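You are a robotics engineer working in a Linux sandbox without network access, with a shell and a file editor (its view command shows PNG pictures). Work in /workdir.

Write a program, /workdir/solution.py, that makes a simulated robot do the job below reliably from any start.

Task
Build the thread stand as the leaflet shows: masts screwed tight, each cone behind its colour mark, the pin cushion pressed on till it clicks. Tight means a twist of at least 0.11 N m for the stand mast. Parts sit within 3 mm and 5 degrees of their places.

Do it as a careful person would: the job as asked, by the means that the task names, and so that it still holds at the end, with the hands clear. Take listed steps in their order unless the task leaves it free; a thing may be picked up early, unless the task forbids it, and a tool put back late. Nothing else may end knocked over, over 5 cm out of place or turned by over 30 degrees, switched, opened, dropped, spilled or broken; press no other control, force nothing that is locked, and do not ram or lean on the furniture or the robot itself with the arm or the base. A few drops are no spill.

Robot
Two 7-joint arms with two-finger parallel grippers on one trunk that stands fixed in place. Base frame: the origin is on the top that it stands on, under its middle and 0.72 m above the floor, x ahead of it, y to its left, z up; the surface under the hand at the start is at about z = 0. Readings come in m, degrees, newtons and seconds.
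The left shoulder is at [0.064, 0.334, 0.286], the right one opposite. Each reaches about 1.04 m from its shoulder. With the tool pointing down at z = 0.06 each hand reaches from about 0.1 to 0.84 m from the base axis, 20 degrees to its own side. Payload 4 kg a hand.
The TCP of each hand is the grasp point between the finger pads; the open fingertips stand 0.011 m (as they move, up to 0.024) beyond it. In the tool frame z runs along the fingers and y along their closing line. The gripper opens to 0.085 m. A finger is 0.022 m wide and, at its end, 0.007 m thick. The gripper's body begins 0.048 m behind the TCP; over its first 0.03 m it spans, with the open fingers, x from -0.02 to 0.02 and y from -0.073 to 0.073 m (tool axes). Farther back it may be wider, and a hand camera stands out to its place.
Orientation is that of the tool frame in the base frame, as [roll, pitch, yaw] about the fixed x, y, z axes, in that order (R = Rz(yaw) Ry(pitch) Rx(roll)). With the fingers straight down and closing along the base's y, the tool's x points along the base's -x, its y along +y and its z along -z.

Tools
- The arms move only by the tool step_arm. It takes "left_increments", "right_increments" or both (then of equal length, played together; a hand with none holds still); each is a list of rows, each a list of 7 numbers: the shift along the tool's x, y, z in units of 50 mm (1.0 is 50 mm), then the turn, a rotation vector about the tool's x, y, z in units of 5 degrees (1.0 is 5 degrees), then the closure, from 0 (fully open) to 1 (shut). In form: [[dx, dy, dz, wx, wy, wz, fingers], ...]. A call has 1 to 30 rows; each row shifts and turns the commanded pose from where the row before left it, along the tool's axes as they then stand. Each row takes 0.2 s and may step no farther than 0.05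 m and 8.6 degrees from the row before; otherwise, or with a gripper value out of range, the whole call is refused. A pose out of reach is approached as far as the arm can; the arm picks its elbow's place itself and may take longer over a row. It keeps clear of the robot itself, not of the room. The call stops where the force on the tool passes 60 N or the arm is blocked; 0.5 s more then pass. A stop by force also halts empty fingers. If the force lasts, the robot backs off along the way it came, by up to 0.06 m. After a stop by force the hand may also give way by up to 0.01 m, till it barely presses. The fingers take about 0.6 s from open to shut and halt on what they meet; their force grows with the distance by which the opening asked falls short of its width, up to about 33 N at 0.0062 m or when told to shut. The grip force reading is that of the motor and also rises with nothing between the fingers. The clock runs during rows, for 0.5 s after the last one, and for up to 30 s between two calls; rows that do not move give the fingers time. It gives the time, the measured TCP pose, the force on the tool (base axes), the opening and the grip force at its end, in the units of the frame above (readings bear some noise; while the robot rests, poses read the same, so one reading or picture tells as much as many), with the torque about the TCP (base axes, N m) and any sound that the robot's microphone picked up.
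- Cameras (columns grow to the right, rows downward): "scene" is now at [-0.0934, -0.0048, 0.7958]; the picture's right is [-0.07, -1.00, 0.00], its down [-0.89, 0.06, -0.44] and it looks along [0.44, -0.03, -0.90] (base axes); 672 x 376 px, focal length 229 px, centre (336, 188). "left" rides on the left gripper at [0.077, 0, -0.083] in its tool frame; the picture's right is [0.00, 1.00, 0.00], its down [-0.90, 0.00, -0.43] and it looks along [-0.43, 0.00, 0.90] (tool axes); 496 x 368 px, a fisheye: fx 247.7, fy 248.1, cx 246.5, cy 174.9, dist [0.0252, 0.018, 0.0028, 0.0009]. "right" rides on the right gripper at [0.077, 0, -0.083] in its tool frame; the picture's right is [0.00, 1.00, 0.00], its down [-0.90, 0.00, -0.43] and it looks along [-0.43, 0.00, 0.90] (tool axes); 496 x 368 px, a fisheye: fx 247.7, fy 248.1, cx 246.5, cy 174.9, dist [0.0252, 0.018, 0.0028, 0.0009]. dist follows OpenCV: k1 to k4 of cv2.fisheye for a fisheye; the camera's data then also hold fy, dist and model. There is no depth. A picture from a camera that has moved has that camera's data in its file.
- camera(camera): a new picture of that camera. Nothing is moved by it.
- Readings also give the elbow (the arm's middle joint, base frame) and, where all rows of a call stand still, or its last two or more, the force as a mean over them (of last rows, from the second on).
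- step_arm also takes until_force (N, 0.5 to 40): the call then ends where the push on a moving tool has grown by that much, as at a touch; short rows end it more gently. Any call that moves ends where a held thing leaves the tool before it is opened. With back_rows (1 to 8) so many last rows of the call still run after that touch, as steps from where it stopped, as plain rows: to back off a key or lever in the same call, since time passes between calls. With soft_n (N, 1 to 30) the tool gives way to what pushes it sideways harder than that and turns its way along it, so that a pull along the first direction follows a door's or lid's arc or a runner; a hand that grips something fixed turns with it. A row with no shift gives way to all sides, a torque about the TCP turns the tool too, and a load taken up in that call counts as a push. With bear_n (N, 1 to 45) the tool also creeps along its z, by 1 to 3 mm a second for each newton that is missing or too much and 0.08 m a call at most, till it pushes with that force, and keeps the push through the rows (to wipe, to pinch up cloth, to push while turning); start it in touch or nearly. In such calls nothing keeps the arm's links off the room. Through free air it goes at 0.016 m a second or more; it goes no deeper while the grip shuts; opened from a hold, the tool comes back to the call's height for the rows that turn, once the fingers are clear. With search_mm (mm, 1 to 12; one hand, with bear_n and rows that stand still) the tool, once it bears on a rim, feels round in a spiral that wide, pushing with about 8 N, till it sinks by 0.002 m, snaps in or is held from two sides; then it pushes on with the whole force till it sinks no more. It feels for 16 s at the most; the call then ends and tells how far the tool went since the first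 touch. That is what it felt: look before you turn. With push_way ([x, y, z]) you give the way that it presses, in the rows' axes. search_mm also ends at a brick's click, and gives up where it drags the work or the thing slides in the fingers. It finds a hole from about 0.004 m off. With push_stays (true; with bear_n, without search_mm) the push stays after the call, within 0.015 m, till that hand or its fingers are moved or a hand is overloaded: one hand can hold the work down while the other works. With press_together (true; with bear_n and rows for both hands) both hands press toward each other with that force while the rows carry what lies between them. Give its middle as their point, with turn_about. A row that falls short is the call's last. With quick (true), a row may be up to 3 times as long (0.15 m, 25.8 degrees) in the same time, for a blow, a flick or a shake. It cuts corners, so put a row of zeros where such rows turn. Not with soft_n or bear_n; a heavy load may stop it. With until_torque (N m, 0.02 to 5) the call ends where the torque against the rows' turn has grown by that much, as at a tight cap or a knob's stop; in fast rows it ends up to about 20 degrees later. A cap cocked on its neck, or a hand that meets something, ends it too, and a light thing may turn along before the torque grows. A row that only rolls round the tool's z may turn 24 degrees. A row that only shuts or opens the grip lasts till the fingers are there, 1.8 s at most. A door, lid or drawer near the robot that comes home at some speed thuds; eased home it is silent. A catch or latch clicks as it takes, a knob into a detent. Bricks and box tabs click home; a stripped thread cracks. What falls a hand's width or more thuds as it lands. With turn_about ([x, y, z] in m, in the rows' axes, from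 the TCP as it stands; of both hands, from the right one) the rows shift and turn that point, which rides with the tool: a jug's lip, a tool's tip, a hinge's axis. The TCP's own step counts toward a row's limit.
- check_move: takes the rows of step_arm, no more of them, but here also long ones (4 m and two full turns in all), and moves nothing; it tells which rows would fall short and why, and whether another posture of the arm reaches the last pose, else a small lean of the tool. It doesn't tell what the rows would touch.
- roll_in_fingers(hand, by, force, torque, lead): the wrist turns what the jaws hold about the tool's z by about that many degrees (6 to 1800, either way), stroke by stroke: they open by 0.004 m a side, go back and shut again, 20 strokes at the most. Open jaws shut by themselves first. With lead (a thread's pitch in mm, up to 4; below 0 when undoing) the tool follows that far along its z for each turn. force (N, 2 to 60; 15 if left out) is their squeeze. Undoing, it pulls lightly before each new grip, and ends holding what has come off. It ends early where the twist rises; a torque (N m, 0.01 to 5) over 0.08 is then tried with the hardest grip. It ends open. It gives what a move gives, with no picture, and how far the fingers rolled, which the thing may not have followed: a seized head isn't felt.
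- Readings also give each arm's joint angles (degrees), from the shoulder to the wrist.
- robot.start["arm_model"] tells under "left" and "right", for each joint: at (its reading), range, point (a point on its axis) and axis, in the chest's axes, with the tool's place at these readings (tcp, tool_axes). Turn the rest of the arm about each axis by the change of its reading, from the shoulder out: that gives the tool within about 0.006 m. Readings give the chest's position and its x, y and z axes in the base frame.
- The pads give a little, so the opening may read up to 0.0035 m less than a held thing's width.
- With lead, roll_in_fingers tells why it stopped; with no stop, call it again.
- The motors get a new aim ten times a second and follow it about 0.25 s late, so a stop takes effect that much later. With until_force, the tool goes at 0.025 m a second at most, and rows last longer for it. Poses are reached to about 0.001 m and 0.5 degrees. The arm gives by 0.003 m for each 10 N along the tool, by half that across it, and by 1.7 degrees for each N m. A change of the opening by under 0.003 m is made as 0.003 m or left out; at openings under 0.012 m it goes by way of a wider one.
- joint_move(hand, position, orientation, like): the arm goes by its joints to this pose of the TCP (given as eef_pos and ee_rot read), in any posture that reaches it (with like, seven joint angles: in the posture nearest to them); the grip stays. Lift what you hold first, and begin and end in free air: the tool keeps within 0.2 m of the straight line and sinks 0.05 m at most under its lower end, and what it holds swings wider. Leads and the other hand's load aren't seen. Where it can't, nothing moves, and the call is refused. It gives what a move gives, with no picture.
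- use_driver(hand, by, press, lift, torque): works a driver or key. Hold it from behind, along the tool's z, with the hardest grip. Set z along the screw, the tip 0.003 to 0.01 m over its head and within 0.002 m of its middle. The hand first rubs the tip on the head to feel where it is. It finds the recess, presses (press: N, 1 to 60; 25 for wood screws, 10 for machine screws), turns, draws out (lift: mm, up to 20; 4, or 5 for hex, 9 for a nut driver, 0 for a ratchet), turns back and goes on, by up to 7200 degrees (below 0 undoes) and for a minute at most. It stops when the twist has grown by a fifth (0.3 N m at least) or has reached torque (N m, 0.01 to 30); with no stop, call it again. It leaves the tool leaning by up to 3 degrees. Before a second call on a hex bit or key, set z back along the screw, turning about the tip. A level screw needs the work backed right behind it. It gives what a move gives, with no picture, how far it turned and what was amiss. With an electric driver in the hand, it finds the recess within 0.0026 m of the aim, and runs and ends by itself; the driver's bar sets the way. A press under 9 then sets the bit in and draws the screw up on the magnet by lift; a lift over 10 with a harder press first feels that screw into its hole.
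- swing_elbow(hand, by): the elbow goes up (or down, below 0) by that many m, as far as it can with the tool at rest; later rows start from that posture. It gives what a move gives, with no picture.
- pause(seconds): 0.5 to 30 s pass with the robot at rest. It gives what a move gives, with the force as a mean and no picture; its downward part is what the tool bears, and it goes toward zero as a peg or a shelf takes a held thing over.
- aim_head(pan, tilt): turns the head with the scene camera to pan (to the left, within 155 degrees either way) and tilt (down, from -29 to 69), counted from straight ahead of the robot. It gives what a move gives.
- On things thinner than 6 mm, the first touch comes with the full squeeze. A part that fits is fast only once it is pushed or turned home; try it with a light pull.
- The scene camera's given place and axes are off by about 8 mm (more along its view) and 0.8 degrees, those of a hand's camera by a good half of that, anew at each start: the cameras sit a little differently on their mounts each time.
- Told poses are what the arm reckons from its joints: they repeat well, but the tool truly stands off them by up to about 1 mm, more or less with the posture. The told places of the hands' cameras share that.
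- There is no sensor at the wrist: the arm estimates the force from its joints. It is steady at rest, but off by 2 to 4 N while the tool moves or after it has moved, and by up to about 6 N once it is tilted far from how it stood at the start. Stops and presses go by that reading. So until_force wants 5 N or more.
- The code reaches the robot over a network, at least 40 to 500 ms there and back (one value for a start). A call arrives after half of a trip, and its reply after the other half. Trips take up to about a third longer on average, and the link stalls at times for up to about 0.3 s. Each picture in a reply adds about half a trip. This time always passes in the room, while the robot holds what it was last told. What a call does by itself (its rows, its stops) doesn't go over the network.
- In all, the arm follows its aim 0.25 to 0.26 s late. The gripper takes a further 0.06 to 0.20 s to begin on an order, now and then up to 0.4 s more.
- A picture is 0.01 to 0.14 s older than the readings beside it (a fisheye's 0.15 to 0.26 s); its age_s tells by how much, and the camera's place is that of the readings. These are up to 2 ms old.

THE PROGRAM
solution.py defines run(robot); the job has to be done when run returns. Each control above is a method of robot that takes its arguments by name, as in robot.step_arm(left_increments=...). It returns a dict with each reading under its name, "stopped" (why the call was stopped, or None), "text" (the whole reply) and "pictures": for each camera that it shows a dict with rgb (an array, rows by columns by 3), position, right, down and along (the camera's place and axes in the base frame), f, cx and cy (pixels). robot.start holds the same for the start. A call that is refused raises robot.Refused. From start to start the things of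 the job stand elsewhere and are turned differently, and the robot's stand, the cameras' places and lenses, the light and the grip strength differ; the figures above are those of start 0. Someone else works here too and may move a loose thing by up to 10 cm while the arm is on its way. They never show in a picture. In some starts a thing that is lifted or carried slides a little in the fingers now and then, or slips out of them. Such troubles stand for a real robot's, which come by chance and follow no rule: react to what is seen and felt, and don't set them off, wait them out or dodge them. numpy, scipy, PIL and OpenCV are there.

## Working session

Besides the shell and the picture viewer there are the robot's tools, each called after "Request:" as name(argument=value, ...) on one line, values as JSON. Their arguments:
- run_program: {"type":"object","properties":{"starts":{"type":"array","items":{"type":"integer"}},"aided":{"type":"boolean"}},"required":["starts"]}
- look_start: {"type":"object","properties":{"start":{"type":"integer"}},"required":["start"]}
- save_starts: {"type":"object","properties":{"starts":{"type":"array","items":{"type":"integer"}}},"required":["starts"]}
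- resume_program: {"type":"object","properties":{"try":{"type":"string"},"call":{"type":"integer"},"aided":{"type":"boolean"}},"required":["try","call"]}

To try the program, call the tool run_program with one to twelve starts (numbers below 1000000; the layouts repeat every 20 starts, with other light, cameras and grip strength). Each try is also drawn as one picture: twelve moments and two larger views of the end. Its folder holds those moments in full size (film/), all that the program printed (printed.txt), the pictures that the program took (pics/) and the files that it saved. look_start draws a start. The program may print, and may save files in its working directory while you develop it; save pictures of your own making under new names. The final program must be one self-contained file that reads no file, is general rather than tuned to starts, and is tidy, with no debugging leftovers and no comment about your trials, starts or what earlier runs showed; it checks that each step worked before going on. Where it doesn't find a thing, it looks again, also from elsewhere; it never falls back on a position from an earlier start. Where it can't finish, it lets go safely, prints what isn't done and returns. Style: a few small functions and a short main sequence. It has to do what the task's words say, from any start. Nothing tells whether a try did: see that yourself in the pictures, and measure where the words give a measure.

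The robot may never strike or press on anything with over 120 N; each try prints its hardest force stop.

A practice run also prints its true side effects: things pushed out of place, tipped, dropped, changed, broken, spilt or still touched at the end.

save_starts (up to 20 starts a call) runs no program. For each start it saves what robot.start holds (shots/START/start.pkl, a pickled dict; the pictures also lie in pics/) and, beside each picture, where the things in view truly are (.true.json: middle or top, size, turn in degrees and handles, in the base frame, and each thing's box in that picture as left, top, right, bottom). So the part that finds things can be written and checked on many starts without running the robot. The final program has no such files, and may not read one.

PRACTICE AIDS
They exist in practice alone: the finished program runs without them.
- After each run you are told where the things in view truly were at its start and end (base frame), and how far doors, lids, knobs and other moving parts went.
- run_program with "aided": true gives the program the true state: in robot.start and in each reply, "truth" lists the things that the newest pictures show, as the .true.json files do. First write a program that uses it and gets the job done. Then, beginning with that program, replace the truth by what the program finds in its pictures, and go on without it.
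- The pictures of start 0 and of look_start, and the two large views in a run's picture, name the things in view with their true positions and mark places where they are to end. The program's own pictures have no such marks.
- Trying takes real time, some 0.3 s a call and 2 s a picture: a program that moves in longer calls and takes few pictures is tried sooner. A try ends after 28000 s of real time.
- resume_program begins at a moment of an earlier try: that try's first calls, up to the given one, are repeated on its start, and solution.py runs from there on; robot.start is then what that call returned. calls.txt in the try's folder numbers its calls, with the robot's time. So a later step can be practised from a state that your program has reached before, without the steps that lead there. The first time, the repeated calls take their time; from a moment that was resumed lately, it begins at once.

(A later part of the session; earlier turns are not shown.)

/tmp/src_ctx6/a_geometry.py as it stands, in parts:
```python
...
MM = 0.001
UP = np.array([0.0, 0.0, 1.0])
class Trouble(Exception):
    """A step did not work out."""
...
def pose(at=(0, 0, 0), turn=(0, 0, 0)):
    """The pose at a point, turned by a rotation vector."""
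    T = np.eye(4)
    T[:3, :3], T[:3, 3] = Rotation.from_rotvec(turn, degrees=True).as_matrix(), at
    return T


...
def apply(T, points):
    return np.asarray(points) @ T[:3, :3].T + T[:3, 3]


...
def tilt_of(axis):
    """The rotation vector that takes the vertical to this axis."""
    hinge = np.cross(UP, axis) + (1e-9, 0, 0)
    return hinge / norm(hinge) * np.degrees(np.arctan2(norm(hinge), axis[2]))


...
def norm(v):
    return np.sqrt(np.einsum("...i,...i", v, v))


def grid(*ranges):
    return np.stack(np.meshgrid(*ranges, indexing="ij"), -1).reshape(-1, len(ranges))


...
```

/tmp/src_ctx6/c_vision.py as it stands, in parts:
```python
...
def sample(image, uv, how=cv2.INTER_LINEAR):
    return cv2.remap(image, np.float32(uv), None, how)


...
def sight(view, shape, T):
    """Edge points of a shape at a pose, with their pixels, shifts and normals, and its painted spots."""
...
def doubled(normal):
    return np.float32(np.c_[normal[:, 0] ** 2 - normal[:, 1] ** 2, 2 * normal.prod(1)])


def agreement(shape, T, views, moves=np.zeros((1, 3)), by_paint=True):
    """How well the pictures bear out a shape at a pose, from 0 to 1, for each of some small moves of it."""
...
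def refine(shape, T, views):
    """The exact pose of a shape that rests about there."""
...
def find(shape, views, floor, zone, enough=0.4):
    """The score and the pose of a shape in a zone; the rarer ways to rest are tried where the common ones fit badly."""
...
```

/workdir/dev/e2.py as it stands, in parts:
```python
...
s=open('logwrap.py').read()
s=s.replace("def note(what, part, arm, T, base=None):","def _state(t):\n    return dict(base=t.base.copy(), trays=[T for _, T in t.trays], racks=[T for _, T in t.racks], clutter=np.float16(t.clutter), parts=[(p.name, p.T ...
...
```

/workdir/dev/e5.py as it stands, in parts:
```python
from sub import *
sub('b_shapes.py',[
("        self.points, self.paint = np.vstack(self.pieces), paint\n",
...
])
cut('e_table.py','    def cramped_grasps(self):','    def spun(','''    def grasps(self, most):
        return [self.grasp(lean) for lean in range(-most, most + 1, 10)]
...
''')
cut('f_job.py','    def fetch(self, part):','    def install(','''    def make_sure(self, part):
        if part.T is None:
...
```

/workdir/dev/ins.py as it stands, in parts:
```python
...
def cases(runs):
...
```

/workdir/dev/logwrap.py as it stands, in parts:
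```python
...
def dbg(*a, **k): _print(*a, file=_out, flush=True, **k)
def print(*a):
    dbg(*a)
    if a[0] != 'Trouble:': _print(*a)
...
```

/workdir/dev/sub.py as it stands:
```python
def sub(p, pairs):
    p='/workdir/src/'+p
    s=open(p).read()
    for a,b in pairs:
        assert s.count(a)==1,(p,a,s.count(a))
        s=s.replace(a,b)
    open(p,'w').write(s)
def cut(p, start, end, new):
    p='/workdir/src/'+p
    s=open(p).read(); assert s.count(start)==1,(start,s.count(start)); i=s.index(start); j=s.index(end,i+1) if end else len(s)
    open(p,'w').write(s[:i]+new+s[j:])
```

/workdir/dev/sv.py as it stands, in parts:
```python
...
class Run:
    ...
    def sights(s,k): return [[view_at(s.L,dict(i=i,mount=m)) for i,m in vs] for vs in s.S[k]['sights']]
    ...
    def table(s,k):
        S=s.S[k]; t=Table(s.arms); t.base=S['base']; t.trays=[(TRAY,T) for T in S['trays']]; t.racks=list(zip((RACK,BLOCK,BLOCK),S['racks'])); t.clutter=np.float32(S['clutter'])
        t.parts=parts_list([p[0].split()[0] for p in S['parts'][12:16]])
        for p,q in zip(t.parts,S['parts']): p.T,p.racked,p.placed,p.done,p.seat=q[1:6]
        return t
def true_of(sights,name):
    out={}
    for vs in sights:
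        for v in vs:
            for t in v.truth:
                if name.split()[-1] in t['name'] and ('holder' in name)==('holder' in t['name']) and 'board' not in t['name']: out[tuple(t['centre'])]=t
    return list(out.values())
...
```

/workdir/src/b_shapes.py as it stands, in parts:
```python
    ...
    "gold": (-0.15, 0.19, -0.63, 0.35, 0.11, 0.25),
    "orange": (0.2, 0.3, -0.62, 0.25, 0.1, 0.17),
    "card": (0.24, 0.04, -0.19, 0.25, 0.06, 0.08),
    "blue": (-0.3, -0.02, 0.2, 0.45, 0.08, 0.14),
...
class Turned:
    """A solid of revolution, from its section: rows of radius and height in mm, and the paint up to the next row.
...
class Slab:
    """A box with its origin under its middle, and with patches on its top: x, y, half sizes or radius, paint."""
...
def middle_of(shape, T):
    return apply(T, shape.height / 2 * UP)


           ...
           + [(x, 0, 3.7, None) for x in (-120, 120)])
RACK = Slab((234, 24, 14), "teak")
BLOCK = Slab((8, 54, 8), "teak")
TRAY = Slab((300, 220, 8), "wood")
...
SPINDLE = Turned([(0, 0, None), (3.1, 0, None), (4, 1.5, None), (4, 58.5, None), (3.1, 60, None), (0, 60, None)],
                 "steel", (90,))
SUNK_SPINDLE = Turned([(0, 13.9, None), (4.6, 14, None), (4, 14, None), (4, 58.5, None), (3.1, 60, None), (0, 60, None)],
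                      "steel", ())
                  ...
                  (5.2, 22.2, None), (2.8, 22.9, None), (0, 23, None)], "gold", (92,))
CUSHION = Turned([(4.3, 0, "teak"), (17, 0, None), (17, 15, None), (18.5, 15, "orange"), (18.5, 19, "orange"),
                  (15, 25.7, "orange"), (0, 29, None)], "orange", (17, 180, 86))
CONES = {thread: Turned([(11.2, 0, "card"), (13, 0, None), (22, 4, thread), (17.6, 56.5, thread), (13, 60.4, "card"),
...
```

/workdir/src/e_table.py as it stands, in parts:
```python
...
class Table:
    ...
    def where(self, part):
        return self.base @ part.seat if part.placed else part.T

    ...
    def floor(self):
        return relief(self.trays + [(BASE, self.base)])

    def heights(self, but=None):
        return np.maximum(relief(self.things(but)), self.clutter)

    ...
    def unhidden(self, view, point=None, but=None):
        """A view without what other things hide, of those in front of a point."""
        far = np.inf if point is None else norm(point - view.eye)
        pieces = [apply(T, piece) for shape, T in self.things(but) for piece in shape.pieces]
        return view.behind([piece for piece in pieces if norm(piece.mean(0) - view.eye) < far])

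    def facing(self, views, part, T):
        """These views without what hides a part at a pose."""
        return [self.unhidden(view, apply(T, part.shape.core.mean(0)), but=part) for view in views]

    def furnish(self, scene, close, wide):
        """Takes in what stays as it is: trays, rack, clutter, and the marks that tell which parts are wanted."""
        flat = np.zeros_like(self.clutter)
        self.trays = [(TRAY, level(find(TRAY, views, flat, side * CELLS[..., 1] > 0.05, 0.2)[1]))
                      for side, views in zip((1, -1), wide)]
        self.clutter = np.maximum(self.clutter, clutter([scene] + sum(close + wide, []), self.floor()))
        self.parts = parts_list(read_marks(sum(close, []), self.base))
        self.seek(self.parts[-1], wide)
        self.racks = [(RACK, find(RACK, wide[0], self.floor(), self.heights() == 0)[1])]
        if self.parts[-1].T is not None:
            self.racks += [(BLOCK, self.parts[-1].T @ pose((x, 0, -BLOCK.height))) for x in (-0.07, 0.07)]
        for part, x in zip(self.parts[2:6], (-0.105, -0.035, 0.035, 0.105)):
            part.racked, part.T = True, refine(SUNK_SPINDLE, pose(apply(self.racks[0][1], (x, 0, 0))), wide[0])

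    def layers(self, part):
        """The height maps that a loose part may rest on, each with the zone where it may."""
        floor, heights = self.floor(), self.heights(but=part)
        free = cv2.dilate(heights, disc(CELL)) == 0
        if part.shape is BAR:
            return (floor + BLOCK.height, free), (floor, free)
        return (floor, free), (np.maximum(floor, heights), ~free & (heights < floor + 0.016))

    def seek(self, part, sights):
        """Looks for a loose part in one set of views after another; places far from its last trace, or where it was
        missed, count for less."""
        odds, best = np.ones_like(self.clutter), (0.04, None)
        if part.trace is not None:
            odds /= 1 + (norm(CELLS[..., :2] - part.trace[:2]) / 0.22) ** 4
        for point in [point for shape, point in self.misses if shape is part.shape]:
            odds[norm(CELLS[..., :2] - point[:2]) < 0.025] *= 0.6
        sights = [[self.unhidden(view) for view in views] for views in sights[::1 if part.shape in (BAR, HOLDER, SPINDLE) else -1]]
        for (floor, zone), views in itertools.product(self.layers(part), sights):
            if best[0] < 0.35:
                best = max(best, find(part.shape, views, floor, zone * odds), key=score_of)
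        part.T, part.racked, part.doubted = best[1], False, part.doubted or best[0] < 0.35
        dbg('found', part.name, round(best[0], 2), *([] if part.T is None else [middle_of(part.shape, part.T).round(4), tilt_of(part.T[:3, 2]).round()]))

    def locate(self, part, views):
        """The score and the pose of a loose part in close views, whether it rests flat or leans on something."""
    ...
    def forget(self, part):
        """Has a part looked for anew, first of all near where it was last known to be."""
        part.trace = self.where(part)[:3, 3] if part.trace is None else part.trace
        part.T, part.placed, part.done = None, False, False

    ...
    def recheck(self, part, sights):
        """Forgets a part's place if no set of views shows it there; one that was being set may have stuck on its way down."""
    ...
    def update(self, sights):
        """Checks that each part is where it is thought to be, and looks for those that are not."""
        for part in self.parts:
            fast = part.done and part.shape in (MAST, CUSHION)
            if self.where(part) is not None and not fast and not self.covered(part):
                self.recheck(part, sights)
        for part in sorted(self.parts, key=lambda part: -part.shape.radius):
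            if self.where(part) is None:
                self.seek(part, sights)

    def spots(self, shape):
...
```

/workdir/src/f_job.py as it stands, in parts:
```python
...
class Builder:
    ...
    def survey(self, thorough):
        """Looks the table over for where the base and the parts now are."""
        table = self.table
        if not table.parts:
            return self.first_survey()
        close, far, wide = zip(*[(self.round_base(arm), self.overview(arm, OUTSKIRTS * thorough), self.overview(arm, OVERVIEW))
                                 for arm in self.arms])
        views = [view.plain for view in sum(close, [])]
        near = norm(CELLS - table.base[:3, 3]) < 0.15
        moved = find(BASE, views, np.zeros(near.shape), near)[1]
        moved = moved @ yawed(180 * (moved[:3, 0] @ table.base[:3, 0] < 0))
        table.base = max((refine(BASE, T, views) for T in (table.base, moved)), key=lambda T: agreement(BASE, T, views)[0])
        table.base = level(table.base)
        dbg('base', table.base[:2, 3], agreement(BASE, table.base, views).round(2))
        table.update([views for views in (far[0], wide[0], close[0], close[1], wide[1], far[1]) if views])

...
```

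View /tmp/s.png

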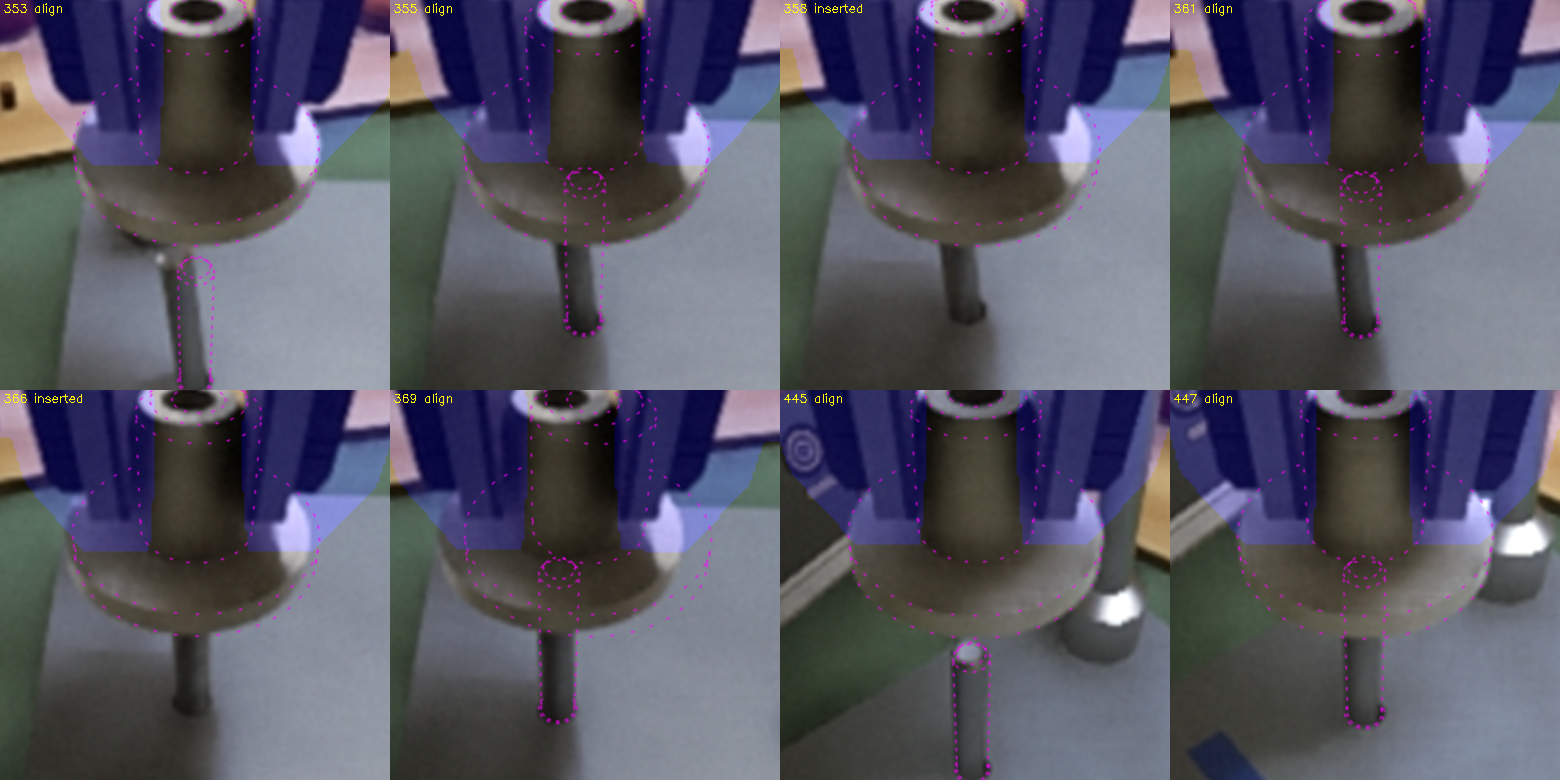

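```bash
cd /workdir/dev; export OMP_NUM_THREADS=1; python3 - <<'E'
from sub import *
sub('b_shapes.py',[
("""CUSHION = Turned([(4.3, 0, "teak"), (17, 0, None), (17, 15, None), (18.5, 15, "orange"), (18.5, 19, "orange"),
                  (15, 25.7, "orange"), (0, 29, None)], "orange", (17, 180, 86))""",
"""CUSHION = Turned([(4.3, 0, "walnut"), (16.5, 0, "walnut"), (16.5, 12, "orange"), (19, 16.5, "orange"),
                  (15.5, 24.5, "orange"), (8, 28.5, "orange"), (0, 30, None)], "orange", (17, 180, 160, 81))"""),
("""    "orange": (0.2, 0.3, -0.62, 0.25, 0.1, 0.17),
""","""    "orange": (0.02, 0.37, -0.66, 0.36, 0.12, 0.17),
    "walnut": (-0.45, 0.27, -0.42, 0.45, 0.09, 0.15),
""")])
E
python3 - <<'E'
from ins import *
def sides(shape,T,v):
    e,uv,_,n,_,_=sight(v,shape,T)
    a=sample(v.open,uv[None])[0]; s=(sample(v.lines,uv[None])[0]*doubled(n)).sum(-1)*a
    side=(e-T[:3,3])@np.cross(T[:3,2],v.eye-T[:3,3])>0
    return [s[m].sum()/(a[m].sum()+2) for m in (side,~side)]
for d,n,t,p,views,tr in cases(['018_start7','018_start8','019_start9','019_start12','020_start13','020_start14']):
    if p.shape is SPINDLE:
        T=n['T']; vs=t.facing(views,p,T); S=np.array([sides(SPINDLE,T,v) for v in vs])
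        print(d[-2:],n['i'],tr is not None,'%.2f'%agreement(SPINDLE,T,vs)[0],'min %.2f'%S.min(1).mean(),'medmin %.2f'%np.median(S.min(1)),np.sort(S,1).ravel())
    if p.shape is CUSHION:
        p.T=n['T']; sc,T=t.locate(p,views); print('      cushion',d[-2:],n['i'],round(sc,2),middle_of(p.shape,T)*1000,tilt_of(T[:3,2]).round())
E
```

```text
t7 484 False 0.25 min 0.15 medmin 0.18 [0.04 0.45 0.18 0.35 0.23 0.32]
t7 541 False 0.35 min 0.33 medmin 0.27 [0.27 0.34 0.27 0.4  0.43 0.47]
t7 631 False 0.36 min 0.21 medmin 0.18 [0.02 0.6  0.43 0.65 0.18 0.46]
t7 703 False 0.05 min -0.01 medmin 0.00 [-0.04  0.08  0.    0.15  0.    0.  ]
t7 914 True 0.60 min 0.55 medmin 0.55 [0.55 0.82 0.58 0.61 0.5  0.69]
t7 996 True 0.44 min 0.40 medmin 0.36 [0.59 0.62 0.26 0.4  0.36 0.48]
t7 1014 True 0.47 min 0.41 medmin 0.39 [0.39 0.64 0.37 0.5  0.47 0.52]
      cushion t7 1775 0.64 [222.57 -91.18  34.89] [0. 0. 0.]
t8 409 True 0.33 min 0.31 medmin 0.29 [0.38 0.42 0.29 0.38 0.26 0.35]
t8 507 True 0.26 min 0.18 medmin 0.25 [0.27 0.41 0.25 0.35 0.02 0.29]
t8 562 False 0.07 min 0.07 medmin 0.07 [0.07 0.08 0.07 0.08 0.06 0.09]
t8 885 True 0.43 min 0.38 medmin 0.36 [0.3  0.53 0.47 0.52 0.36 0.51]
t8 904 True 0.33 min 0.30 medmin 0.30 [0.3  0.43 0.33 0.37 0.26 0.34]
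t8 962 True 0.45 min 0.43 medmin 0.43 [0.3  0.44 0.57 0.57 0.43 0.45]
t8 1048 True 0.37 min 0.30 medmin 0.30 [0.12 0.41 0.3  0.45 0.48 0.52]
      cushion t8 1715 0.4 [ 239.23 -195.95   20.98] [-26.   1.   0.]
      cushion t8 1772 0.42 [ 239.16 -196.06   20.84] [-26.   3.   0.]
      cushion t8 1851 0.17 [ 352.73 -328.1    16.  ] [ -11. -161.    0.]
t8 2128 True 0.44 min 0.42 medmin 0.42 [0.3  0.34 0.53 0.61 0.42 0.49]
t8 2231 False 0.06 min 0.06 medmin 0.01 [0.01 0.01 0.16 0.18 0.01 0.02]
t9 249 True 0.28 min 0.23 medmin 0.20 [0.2  0.43 0.3  0.34 0.17 0.27]
t9 349 True 0.45 min 0.40 medmin 0.40 [0.39 0.49 0.4  0.52 0.4  0.58]
t9 448 True 0.28 min 0.15 medmin 0.17 [0.17 0.21 0.26 0.57 0.03 0.52]
t9 521 True 0.33 min 0.20 medmin 0.23 [0.25 0.58 0.23 0.43 0.13 0.4 ]
t9 614 True 0.51 min 0.45 medmin 0.44 [0.29 0.59 0.63 0.65 0.44 0.56]
12 256 True 0.48 min 0.46 medmin 0.43 [0.37 0.45 0.58 0.61 0.43 0.54]
12 350 True 0.39 min 0.37 medmin 0.34 [0.52 0.6  0.24 0.35 0.34 0.44]
12 412 True 0.41 min 0.35 medmin 0.33 [0.33 0.64 0.45 0.5  0.28 0.35]
12 498 True 0.38 min 0.33 medmin 0.27 [0.54 0.57 0.27 0.52 0.19 0.26]
12 580 True 0.34 min 0.33 medmin 0.22 [0.22 0.3  0.12 0.12 0.67 0.71]
13 194 False 0.25 min 0.19 medmin 0.08 [0.05 0.12 0.43 0.46 0.08 0.39]
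13 202 False 0.22 min 0.18 medmin 0.14 [0.14 0.3  0.29 0.43 0.12 0.15]
13 259 False 0.19 min 0.15 medmin 0.18 [0.18 0.24 0.03 0.16 0.25 0.32]
13 316 False 0.32 min 0.27 medmin 0.31 [0.34 0.49 0.14 0.27 0.31 0.51]
13 323 False 0.14 min 0.12 medmin 0.12 [0.2  0.26 0.04 0.07 0.12 0.19]
13 404 False 0.21 min 0.10 medmin 0.08 [0.14 0.27 0.08 0.31 0.08 0.44]
13 484 True 0.49 min 0.44 medmin 0.50 [0.32 0.47 0.51 0.58 0.5  0.6 ]
13 535 False 0.31 min 0.22 medmin 0.24 [0.29 0.3  0.14 0.36 0.24 0.58]
13 591 False 0.26 min 0.17 medmin 0.23 [0.27 0.35 0.23 0.52 0.01 0.25]
13 647 False 0.20 min 0.13 medmin 0.11 [0.11 0.16 0.09 0.26 0.2  0.4 ]
13 727 False 0.16 min -0.06 medmin -0.06 [-0.02  0.56 -0.06  0.3  -0.08  0.4 ]
13 807 False 0.25 min 0.08 medmin 0.06 [0.06 0.57 0.12 0.33 0.05 0.43]
      cushion 14 954 0.4 [159.64 -64.48  18.86] [48. 65.  0.]
      cushion 14 1016 0.08 [ 412.55 -270.18   16.85] [33. 46.  0.]
      cushion 14 1095 0.39 [160.52 -49.67  18.55] [56. 59.  0.]
      cushion 14 1184 0.44 [153.92 -43.51  18.16] [41. 70.  0.]
```

```bash
cd /workdir/dev; export OMP_NUM_THREADS=1; python3 - <<'E'
from sub import *
sub('b_shapes.py',[("""RACK = Slab((234, 24, 14), "teak")
""","""RACK, SLOTS = Slab((234, 24, 14), "teak"), (-105, -35, 35, 105)
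""")])
sub('e_table.py',[
("""        for part, x in zip(self.parts[2:6], (-0.105, -0.035, 0.035, 0.105)):
            part.racked, part.T = True, refine(SUNK_SPINDLE, pose(apply(self.racks[0][1], (x, 0, 0))), wide[0])
""",""),
("""    def seek(self, part, sights):
""",'''    def seek_racked(self, part, sights):
        """Looks for a spindle in the rack's slots that hold no other; tells whether it is there."""
        rack, best = self.racks[0][1], (0.3, None)
        moves = grid(np.arange(-15, 16), np.arange(-7, 8), [0]) * MM @ rack[:3, :3].T
        for T in (pose(apply(rack, (x * MM, 0, 0))) for x in SLOTS):
            if best[1] is None and not any(other.racked and norm((other.T - T)[:2, 3]) < 0.03 for other in self.parts):
                for views in sights:
                    views = [self.unhidden(view, T[:3, 3] + 0.04 * UP) for view in views]
                    there = refine(SUNK_SPINDLE, pose(moves[agreement(SUNK_SPINDLE, T, views, moves).argmax()]) @ T, views)
                    best = max(best, (agreement(SUNK_SPINDLE, there, views)[0], there), key=score_of)
        part.T, part.racked = best[1], best[1] is not None
        dbg('found racked', round(best[0], 2), *([part.T[:3, 3].round(4)] if part.racked else []))
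        return part.racked

    def seek(self, part, sights):
'''),
("""            if self.where(part) is None:
                self.seek(part, sights)
""","""            if self.where(part) is None and not (part.shape is SPINDLE and self.seek_racked(part, sights)):
                self.seek(part, sights)
"""),
("part.T, part.racked, part.doubted = best[1], False, part.doubted or best[0] < 0.35","part.T, part.doubted = best[1], part.doubted or best[0] < 0.35"),
("part.T, part.placed, part.done = None, False, False","part.T, part.racked, part.placed, part.done = None, False, False, False"),
])
E
cat > t27.py <<'E'
from sv import *
for d in sys.argv[1:]:
    R=Run(d); t=R.table(0); S=R.sights(0); print('##',d)
    for p in t.parts[:-1]: p.T=None; p.racked=False
    out=[]; import builtins
    import v
    v.dbg=lambda *a: out.append(a)
    t0=time.time(); t.update(S)
    tr={n:np.array([x['centre'] for x in true_of(S,n)]) for n in ('spindle','pin cushion','thimble')}
    s=''
    for a in out:
        if a[0]=='found racked': s+=' R%.2f'%a[1]+('' if len(a)<3 else '(%.1f)'%(1000*norm(tr['spindle'][:,:2]-a[2][:2]).min()))
        elif a[0]=='found': s+=' %s%.2f'%(a[1][-4:],a[2])+('(%.1f)'%(1000*norm(tr[a[1]]-a[3]).min()) if len(tr.get(a[1],[])) and len(a)>3 else '')
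    print(s,round(time.time()-t0))
E
python3 t27.py 020_start13 020_start14 019_start9 017_start1 017_start3 > /tmp/a.txt 2>&1 & python3 t27.py 019_start12 018_start7 018_start8 017_start20 017_start5; wait; cat /tmp/a.txt
```

```text
## 019_start12
 lder0.48 lder0.46 lder0.44 lder0.43 cone0.36 cone0.53 cone0.36 cone0.45 hion0.48 mast0.43 mast0.42 mble0.42(1.7) R0.32(0.3) R0.41(0.1) R0.44(0.4) R0.30(0.7) 39
## 018_start7
 lder0.54 lder0.51 lder0.48 lder0.46 cone0.58 cone0.46 cone0.46 cone0.52 hion0.64 mast0.46 mast0.44 mble0.53(1.1) R0.58(0.8) R0.66(0.8) R0.59(0.7) R0.45(1.0) 29
## 018_start8
 lder0.43 lder0.42 lder0.39 lder0.30 cone0.54 cone0.57 cone0.46 cone0.54 hion0.50 mast0.47 mast0.40 mble0.40(1.6) R0.42(0.8) R0.48(0.7) R0.46(0.9) R0.33(0.9) 57
## 017_start20
 lder0.51 lder0.50 lder0.50 lder0.48 cone0.51 cone0.47 cone0.48 cone0.46 hion0.39 mast0.41 mast0.36 mble0.55(1.4) R0.47(1.1) R0.58(0.9) R0.50(1.7) R0.41(1.8) 39
## 017_start5
 lder0.56 lder0.54 lder0.53 lder0.36 cone0.51 cone0.43 cone0.40 cone0.45 hion0.62 mast0.44 mast0.42 mble0.33(1.9) R0.58(0.9) R0.57(0.8) R0.50(0.7) R0.39(1.0) 43
## 020_start13
 lder0.54 lder0.52 lder0.49 lder0.42 cone0.51 cone0.47 cone0.44 cone0.47 hion0.42 mast0.45 mast0.35 mble0.59(1.1) R0.46(1.4) R0.63(0.7) R0.55(0.6) R0.44(0.4) 36
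## 020_start14
 lder0.56 lder0.55 lder0.53 lder0.52 cone0.56 cone0.53 cone0.40 cone0.54 hion0.65 mast0.43 mast0.45 mble0.45(1.3) R0.53(0.6) R0.60(0.7) R0.49(1.2) R0.30 ndle0.31(109.6) 43
## 019_start9
 lder0.55 lder0.53 lder0.52 lder0.35 cone0.55 cone0.45 cone0.41 cone0.52 hion0.56 mast0.44 mast0.43 mble0.45(1.2) R0.58(0.5) R0.59(0.3) R0.48(0.4) R0.30 ndle0.29(309.0) 42
## 017_start1
 lder0.57 lder0.57 lder0.55 lder0.40 cone0.57 cone0.52 cone0.45 cone0.47 hion0.63 mast0.55 mast0.46 mble0.44(0.6) R0.55(0.6) R0.64(0.8) R0.62(0.8) R0.47(0.9) 30
## 017_start3
 lder0.53 lder0.52 lder0.50 lder0.43 cone0.54 cone0.48 cone0.43 cone0.45 hion0.59 mast0.48 mast0.45 mble0.57(0.6) R0.51(0.9) R0.59(1.0) R0.59(0.8) R0.41(1.2) 29
```

```bash
cd /workdir/dev; export OMP_NUM_THREADS=1; cat > t28.py <<'E'
from sv import *
for d in sys.argv[1:]:
    R=Run(d)
    for k in sorted({0,1,len(R.S)//2,len(R.S)-1}):
        if k>=len(R.S): continue
        t=R.table(k); S=R.sights(k); rack=t.racks[0][1]; tr=np.array([x['centre'] for x in true_of(S,'spindle')]+[(9,9,9)])
        for p in t.parts[2:6]:
            if not p.placed: p.T=None
        moves = grid(np.arange(-15, 16), np.arange(-7, 8), [0]) * MM @ rack[:3, :3].T; s=''
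        for x in SLOTS:
            T=pose(apply(rack,(x*MM,0,0))); b=0
            for views in S:
                views=[t.unhidden(v,T[:3,3]+0.04*UP) for v in views]
                there=refine(SUNK_SPINDLE,pose(moves[agreement(SUNK_SPINDLE,T,views,moves).argmax()])@T,views)
                b=max(b,agreement(SUNK_SPINDLE,there,views)[0])
            s+=' %s%.2f'%('+' if norm(tr-T[:3,3]-0.03*UP).min()<0.015 else '-',b)
        print(d,k,s)
E
python3 t28.py 020_start14 019_start9 017_start1 > /tmp/a.txt 2>&1 & python3 t28.py 019_start12 018_start8 017_start20; wait; cat /tmp/a.txt
```

```text
019_start12 0  +0.32 +0.41 +0.44 +0.30
019_start12 1  -0.13 +0.41 +0.43 +0.33
019_start12 3  -0.14 -0.20 +0.43 +0.38
019_start12 5  -0.15 -0.21 +0.43 +0.32
018_start8 0  +0.42 +0.48 +0.46 +0.33
018_start8 1  +0.39 +0.49 +0.45 +0.35
018_start8 20  -0.11 -0.21 -0.25 -0.19
018_start8 39  -0.10 -0.19 -0.24 -0.21
017_start20 0  +0.47 +0.58 +0.50 +0.41
017_start20 1  -0.24 -0.23 -0.22 -0.21
017_start20 3  -0.24 -0.25 -0.23 -0.24
017_start20 6  -0.26 -0.24 -0.24 -0.22
020_start14 0  +0.53 +0.60 +0.49 +0.25
020_start14 1  -0.23 -0.20 -0.28 -0.24
020_start14 6  -0.23 -0.20 -0.28 -0.24
020_start14 11  -0.23 -0.20 -0.27 -0.20
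019_start9 0  +0.58 +0.59 +0.48 +0.26
019_start9 1  -0.17 +0.60 +0.49 +0.38
019_start9 3  -0.17 -0.26 -0.22 +0.39
019_start9 6  -0.18 -0.24 -0.21 -0.14
017_start1 0  +0.55 +0.64 +0.62 +0.47
017_start1 1  -0.12 -0.20 -0.30 -0.21
017_start1 2  -0.12 -0.21 -0.29 -0.21
```

```bash
cd /workdir/dev; export OMP_NUM_THREADS=1; python3 - <<'E'
from sub import *
cut('e_table.py','    def seek_racked(','    def seek(self','')
sub('e_table.py',[
("""            if self.where(part) is None and not (part.shape is SPINDLE and self.seek_racked(part, sights)):
""","""            if self.where(part) is None:
"""),
("""        self.racks = [(RACK, find(RACK, wide[0], self.floor(), self.heights() == 0)[1])]
""","""        self.find_rack(wide[0])
"""),
("""    def layers(self, part):
""",'''    def find_rack(self, views):
        """Finds the rack, and along it the row of spindles."""
        rack = find(RACK, views, self.floor(), self.heights() == 0)[1]
        if rack is None:
            raise Trouble("the rack is not found")
        slots = [pose(apply(rack, (x * MM, 0, 0))) for x in SLOTS]
        moves = grid(np.arange(-25, 26), np.arange(-6, 7), [0]) * MM @ rack[:3, :3].T
        shift = pose(moves[sum(agreement(SUNK_SPINDLE, T, views, moves) for T in slots).argmax()])
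        self.racks = [(RACK, shift @ rack)]
        for part, T in zip([part for part in self.parts if part.shape is SPINDLE], slots):
            part.racked, part.T = True, refine(SUNK_SPINDLE, shift @ T, views)

    def layers(self, part):
'''),
])
E
cat > t27.py <<'E'
from sv import *
import v
for d in sys.argv[1:]:
    R=Run(d); t=R.table(0); S=R.sights(0); old=t.racks; t.racks=[]
    for p in t.parts[:-1]: p.T=None; p.racked=False
    t.find_rack(S[0]); t.racks+=old[1:]; tr=np.array([x['centre'] for x in true_of(S,'spindle')])
    out=[]; v.dbg=lambda *a: out.append(a)
    for p in t.parts[2:6]: t.recheck(p,S)
    print(d,((t.racks[0][1]-old[0][1])[:2,3]*1000).round(),[round(1000*norm(tr[:,:2]-p.T[:2,3]).min(),1) if p.T is not None else None for p in t.parts[2:6]],[round(float(a[4]),2) for a in out])
E
python3 t27.py 020_start13 020_start14 019_start9 017_start1 017_start3 017_start2 > /tmp/a.txt 2>&1 & python3 t27.py 019_start12 018_start7 018_start8 017_start20 017_start5 017_start6; wait; cat /tmp/a.txt
```

```text
019_start12 [0. 0.] [np.float64(0.4), np.float64(0.2), np.float64(0.4), np.float64(0.4)] [0.32, 0.41, 0.44, 0.31]
018_start7 [-0. -1.] [np.float64(0.9), np.float64(0.8), np.float64(0.7), np.float64(0.9)] [0.53, 0.66, 0.59, 0.45]
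018_start8 [ 0. -1.] [np.float64(0.9), np.float64(0.8), np.float64(0.9), np.float64(0.8)] [0.33, 0.48, 0.46, 0.32]
017_start20 [-4. -0.] [np.float64(1.1), np.float64(0.9), np.float64(1.7), np.float64(1.9)] [0.39, 0.58, 0.5, 0.41]
017_start5 [0. 0.] [np.float64(0.9), np.float64(0.8), np.float64(0.7), np.float64(1.0)] [0.56, 0.57, 0.5, 0.39]
017_start6 [0. 0.] [np.float64(0.3), np.float64(0.3), np.float64(0.5), np.float64(0.3)] [0.52, 0.63, 0.57, 0.45]
020_start13 [ 7. -1.] [np.float64(1.4), np.float64(0.6), np.float64(0.6), np.float64(0.5)] [0.37, 0.63, 0.55, 0.45]
020_start14 [0. 0.] [np.float64(0.7), np.float64(0.7), np.float64(1.2), np.float64(1.6)] [0.54, 0.6, 0.49, 0.3]
019_start9 [ 0. -1.] [np.float64(0.5), np.float64(0.3), np.float64(0.4), np.float64(0.6)] [0.56, 0.59, 0.48, 0.27]
017_start1 [0. 0.] [np.float64(0.7), np.float64(0.8), np.float64(0.8), np.float64(0.9)] [0.49, 0.64, 0.62, 0.49]
017_start3 [0. 0.] [np.float64(1.0), np.float64(1.0), np.float64(0.8), np.float64(1.2)] [0.45, 0.59, 0.59, 0.4]
017_start2 [0. 0.] [np.float64(1.1), np.float64(0.4), np.float64(0.9), np.float64(1.0)] [0.57, 0.63, 0.53, 0.35]
```

```bash
cd /workdir/dev; python3 - <<'E'
from sub import *
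sub('f_job.py',[("        if not table.parts:\n","        if not self.first:\n")])
sub('e_table.py',[("        flat = np.zeros_like(self.clutter)\n","        flat, self.racks = np.zeros_like(self.clutter), []\n")])
E
cd ..; ./build.sh 1 "e cone,d cone,mast,bar" && python3 dev/names.py
```

```text
unused []
never read ['call']
```

Request:
run_program(starts=[15,16], aided=true)

```text
start 15: the program ran to its end; ended at 2874 s after 1000 calls; force stops 0; side effects: none; picture: runs/021_start15/film.png
truly, at the start (base frame, m): thread stand base middle [0.357, -0.026, 0.018], turned -79.0 degrees; spindle middle [0.22, 0.345, 0.038], turned 90.0 degrees; cone holder middle [0.184, 0.296, 0.024], turned 80.0 degrees; twist cone middle [0.355, -0.39, 0.041], turned 90.0 degrees; spindle middle [0.29, 0.345, 0.038], turned 90.0 degrees; cone holder middle [0.31, 0.27, 0.024], turned -14.0 degrees; twist cone middle [0.435, -0.315, 0.041], turned 90.0 degrees; spindle middle [0.36, 0.345, 0.038], turned 90.0 degrees; cone holder middle [0.382, 0.28, 0.024], turned -109.0 degrees; twist cone middle [0.435, -0.39, 0.041], turned 90.0 degrees; spindle middle [0.43, 0.345, 0.038], turned 90.0 degrees; cone holder middle [0.481, 0.272, 0.023], turned 1.0 degrees; twist cone middle [0.361, -0.301, 0.041], turned 84.0 degrees; thread guide bar middle [0.325, 0.187, 0.019], turned 0.0 degrees; thimble middle [0.275, -0.346, 0.02], turned 84.0 degrees; stand mast middle [0.435, -0.245, 0.077], turned 90.0 degrees
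truly, at the end (base frame, m): thread stand base middle [0.357, -0.026, 0.018], turned -79.0 degrees; cone holder middle [0.364, -0.061, 0.036], turned -152.0 degrees; twist cone middle [0.338, 0.081, 0.058], turned -24.0 degrees; cone holder middle [0.351, 0.008, 0.036], turned -63.0 degrees; twist cone middle [0.351, 0.007, 0.058], turned -14.0 degrees; cone holder middle [0.337, 0.08, 0.036], turned 152.0 degrees; twist cone middle [0.364, -0.06, 0.058], turned 110.0 degrees; cone holder middle [0.377, -0.131, 0.036], turned 82.0 degrees; twist cone middle [0.377, -0.131, 0.058], turned 154.0 degrees; thread guide bar middle [0.416, -0.015, 0.148], turned 100.0 degrees; thimble middle [0.313, -0.108, 0.032], turned 104.0 degrees; stand mast middle [0.394, 0.103, 0.089], turned -172.0 degrees; stand mast middle [0.438, -0.133, 0.089], turned 82.0 degrees; pin cushion middle [0.287, 0.034, 0.035], turned -119.0 degrees; pressing cloth middle [0.294, 0.551, 0.024], its own corners [[0.284, 0.53, 0.017], [0.22, 0.655, 0.011], [0.257, 0.638, 0.03], [0.432, 0.448, 0.001]], 28% lying open; beige shorts middle [0.316, -0.624, 0.038], its own corners (two of the hem, then the upper outer ends) [[0.326, -0.578, 0.005], [0.196, -0.587, 0.005], [0.198, -0.692, 0.01], [0.346, -0.717, 0.006]], the middle of its top edge [0.24, -0.644, 0.005], 18% lying open
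The thread stand is built.

start 16: the program ran to its end; ended at 2873 s after 1097 calls; force stops 0; side effects: none; picture: runs/021_start16/film.png
truly, at the start (base frame, m): thread stand base middle [0.19, 0.029, 0.018], turned -87.0 degrees; spindle middle [0.17, 0.395, 0.038], turned 90.0 degrees; cone holder middle [0.161, 0.322, 0.024], turned 90.0 degrees; twist cone middle [0.3, -0.333, 0.041], turned 90.0 degrees; spindle middle [0.24, 0.395, 0.038], turned 90.0 degrees; cone holder middle [0.237, 0.322, 0.024], turned 90.0 degrees; twist cone middle [0.379, -0.258, 0.041], turned 90.0 degrees; spindle middle [0.31, 0.395, 0.038], turned 90.0 degrees; cone holder middle [0.311, 0.302, 0.024], turned 179.0 degrees; twist cone middle [0.38, -0.333, 0.041], turned 90.0 degrees; spindle middle [0.38, 0.395, 0.038], turned 90.0 degrees; cone holder middle [0.415, 0.296, 0.024], turned 108.0 degrees; twist cone middle [0.299, -0.258, 0.041], turned 90.0 degrees; thread guide bar middle [0.275, 0.237, 0.019], turned 0.0 degrees; thimble middle [0.158, -0.357, 0.02], turned 71.0 degrees; stand mast middle [0.379, -0.188, 0.077], turned 90.0 degrees
truly, at the end (base frame, m): thread stand base middle [0.191, 0.029, 0.018], turned -87.0 degrees; cone holder middle [0.186, 0.136, 0.036], turned -90.0 degrees; twist cone middle [0.187, 0.136, 0.058], turned 62.0 degrees; cone holder middle [0.196, -0.078, 0.036], turned -35.0 degrees; twist cone middle [0.19, 0.063, 0.058], turned 4.0 degrees; cone holder middle [0.19, 0.064, 0.036], turned 122.0 degrees; twist cone middle [0.193, -0.006, 0.058], turned 163.0 degrees; cone holder middle [0.193, -0.006, 0.036], turned -62.0 degrees; twist cone middle [0.196, -0.078, 0.058], turned 160.0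 degrees; thread guide bar middle [0.281, 0.064, 0.003], turned -87.0 degrees; thimble middle [0.136, -0.047, 0.032], turned 104.0 degrees; stand mast middle [0.257, -0.088, 0.089], turned -9.0 degrees; stand mast middle [0.244, 0.152, 0.089], turned 117.0 degrees; pin cushion middle [0.129, 0.098, 0.035], turned 76.0 degrees; beige shorts middle [0.266, -0.574, 0.038], its own corners (two of the hem, then the upper outer ends) [[0.276, -0.528, 0.005], [0.146, -0.537, 0.005], [0.148, -0.642, 0.01], [0.296, -0.667, 0.006]], the middle of its top edge [0.19, -0.594, 0.005], 18% lying open; work basket middle [0.245, -0.58, 0.045], turned 0.0 degrees
GAVE UP guide bar
```

```bash
cd /workdir && python3 dev/sum.py -t 021_start15 021_start16
```

```text
##### 021_start15
 cal.79 cal.81 .48 .42 .4 .36 .33 .55 .53 .43 .5 .52 .47 .36 .45
mast: <r0 0> S.61 SLIP F:mast .25[388,27,32]
mast: N.37[386,12,32|90,-9] <l50 up 23 w22+18> P0 <l10 0> S.49 I1 C.51 screw l120 C.61 C.53
mast: <r0 0> S.64 SLIP F:mast .29[382,-136,28]
mast: N.22[383,-132,28|-87,-2] <r-70 up 26 w22+18> P2 <r0 0> S.63 I1 C.58 screw r120 C.45 C.58
holder: N.29[480,272,22|0,20] <l-20 4> S.61 I0 C.54
pin cushion: <r-20 4> S.74 I8 I1 C.6! C.76
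blue cone: <r-10 2> S.74 SLIP F:cone .17[362,-182,37]
blue cone: N.32[362,-183,34|-62,13] <r-60 lie 29 w38+18> P3 N.34[256,-90,33|0,0] <r-10 2> S.03[-3,-12,0] **the blue cone is not where it was seen** F:cone .44[186,-151,34]
blue cone: N.47[187,-152,33|0,0] <r-10 2> S.74 I2 C.71
red cone: <r-10 1> S.64 SLIP F:cone .29[366,-222,27]
red cone: N.37[367,-221,27|-32,-89] **moving green cone** <r-10 up 13 w38+18> S.65 P0 N.35[366,-221,27|-29,-89] <r-60 lie 47 w38+7> P4 N.41[246,-94,33|0,0] <r-10 1> S.73 I0 C.67
guide bar: <l-10 2> S.7 SLIP F:bar .42[330,172,19]
guide bar: N.65[330,173,19|0,0] <r-20 5> S.71 I0 C.67 **The thread stand is built.**
##### 021_start16
 cal.73 cal.71 .59 .56 .53 .53 .52 .57 .53 .49 .52 .61 .46 .42 .55
mast: <r0 0> S.61 SLIP F:mast .4[251,111,90]
mast: N.45[251,111,89|0,0] <l-10 0> S.59 I0 C.57 screw l120 C.63 C.59
mast: <r0 0> S.56 SLIP F:mast .27[341,-75,12]
mast: N.31[341,-75,12|-92,-1] <r50 up 22 w22+18> P0 <r0 0> S.59 I1 C.55 screw r120 C.52 C.59
spindle: <l-30 7> S.44 I14 I0 C.33
spindle: <l-10 3> S.68 I12 I13 G-1 C.49
pin cushion: <l-10 7> S.69 I8 I1 C.76! C.75
blue cone: <r-10 3> S.73 SLIP F:cone .25[340,-96,20]
blue cone: N.27[340,-95,19|-92,-18] <r50 lie 28 w38+18> P6 N.21[327,19,35|-5,-10] <r-10 2> S.51 I44 I43 G2 C.54
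red cone: <r0 2> S.64 SLIP F:cone .28[343,-67,20]
red cone: N.33[343,-64,20|-76,56] <l-80 lie 34 w38+18> P6 N.46[312,47,34|0,0] <l-10 1> S.72 I0 C.67
guide bar: <l-10 1> S.66 SLIP F:bar .44[280,63,3]
guide bar: N.51[281,65,3|0,0] **no hand can take the guide bar to its seat** F:bar .27[281,62,3]
guide bar: N.51[281,64,3|0,0] **no hand can take the guide bar to its seat** F:bar .2[281,63,3]
guide bar: N.51[281,65,3|0,0] **no hand can take the guide bar to its seat** F:bar .15[282,34,3]
guide bar: N.24[282,63,3|0,0] **no hand can take the guide bar to its seat** **GAVE UP guide bar**
```

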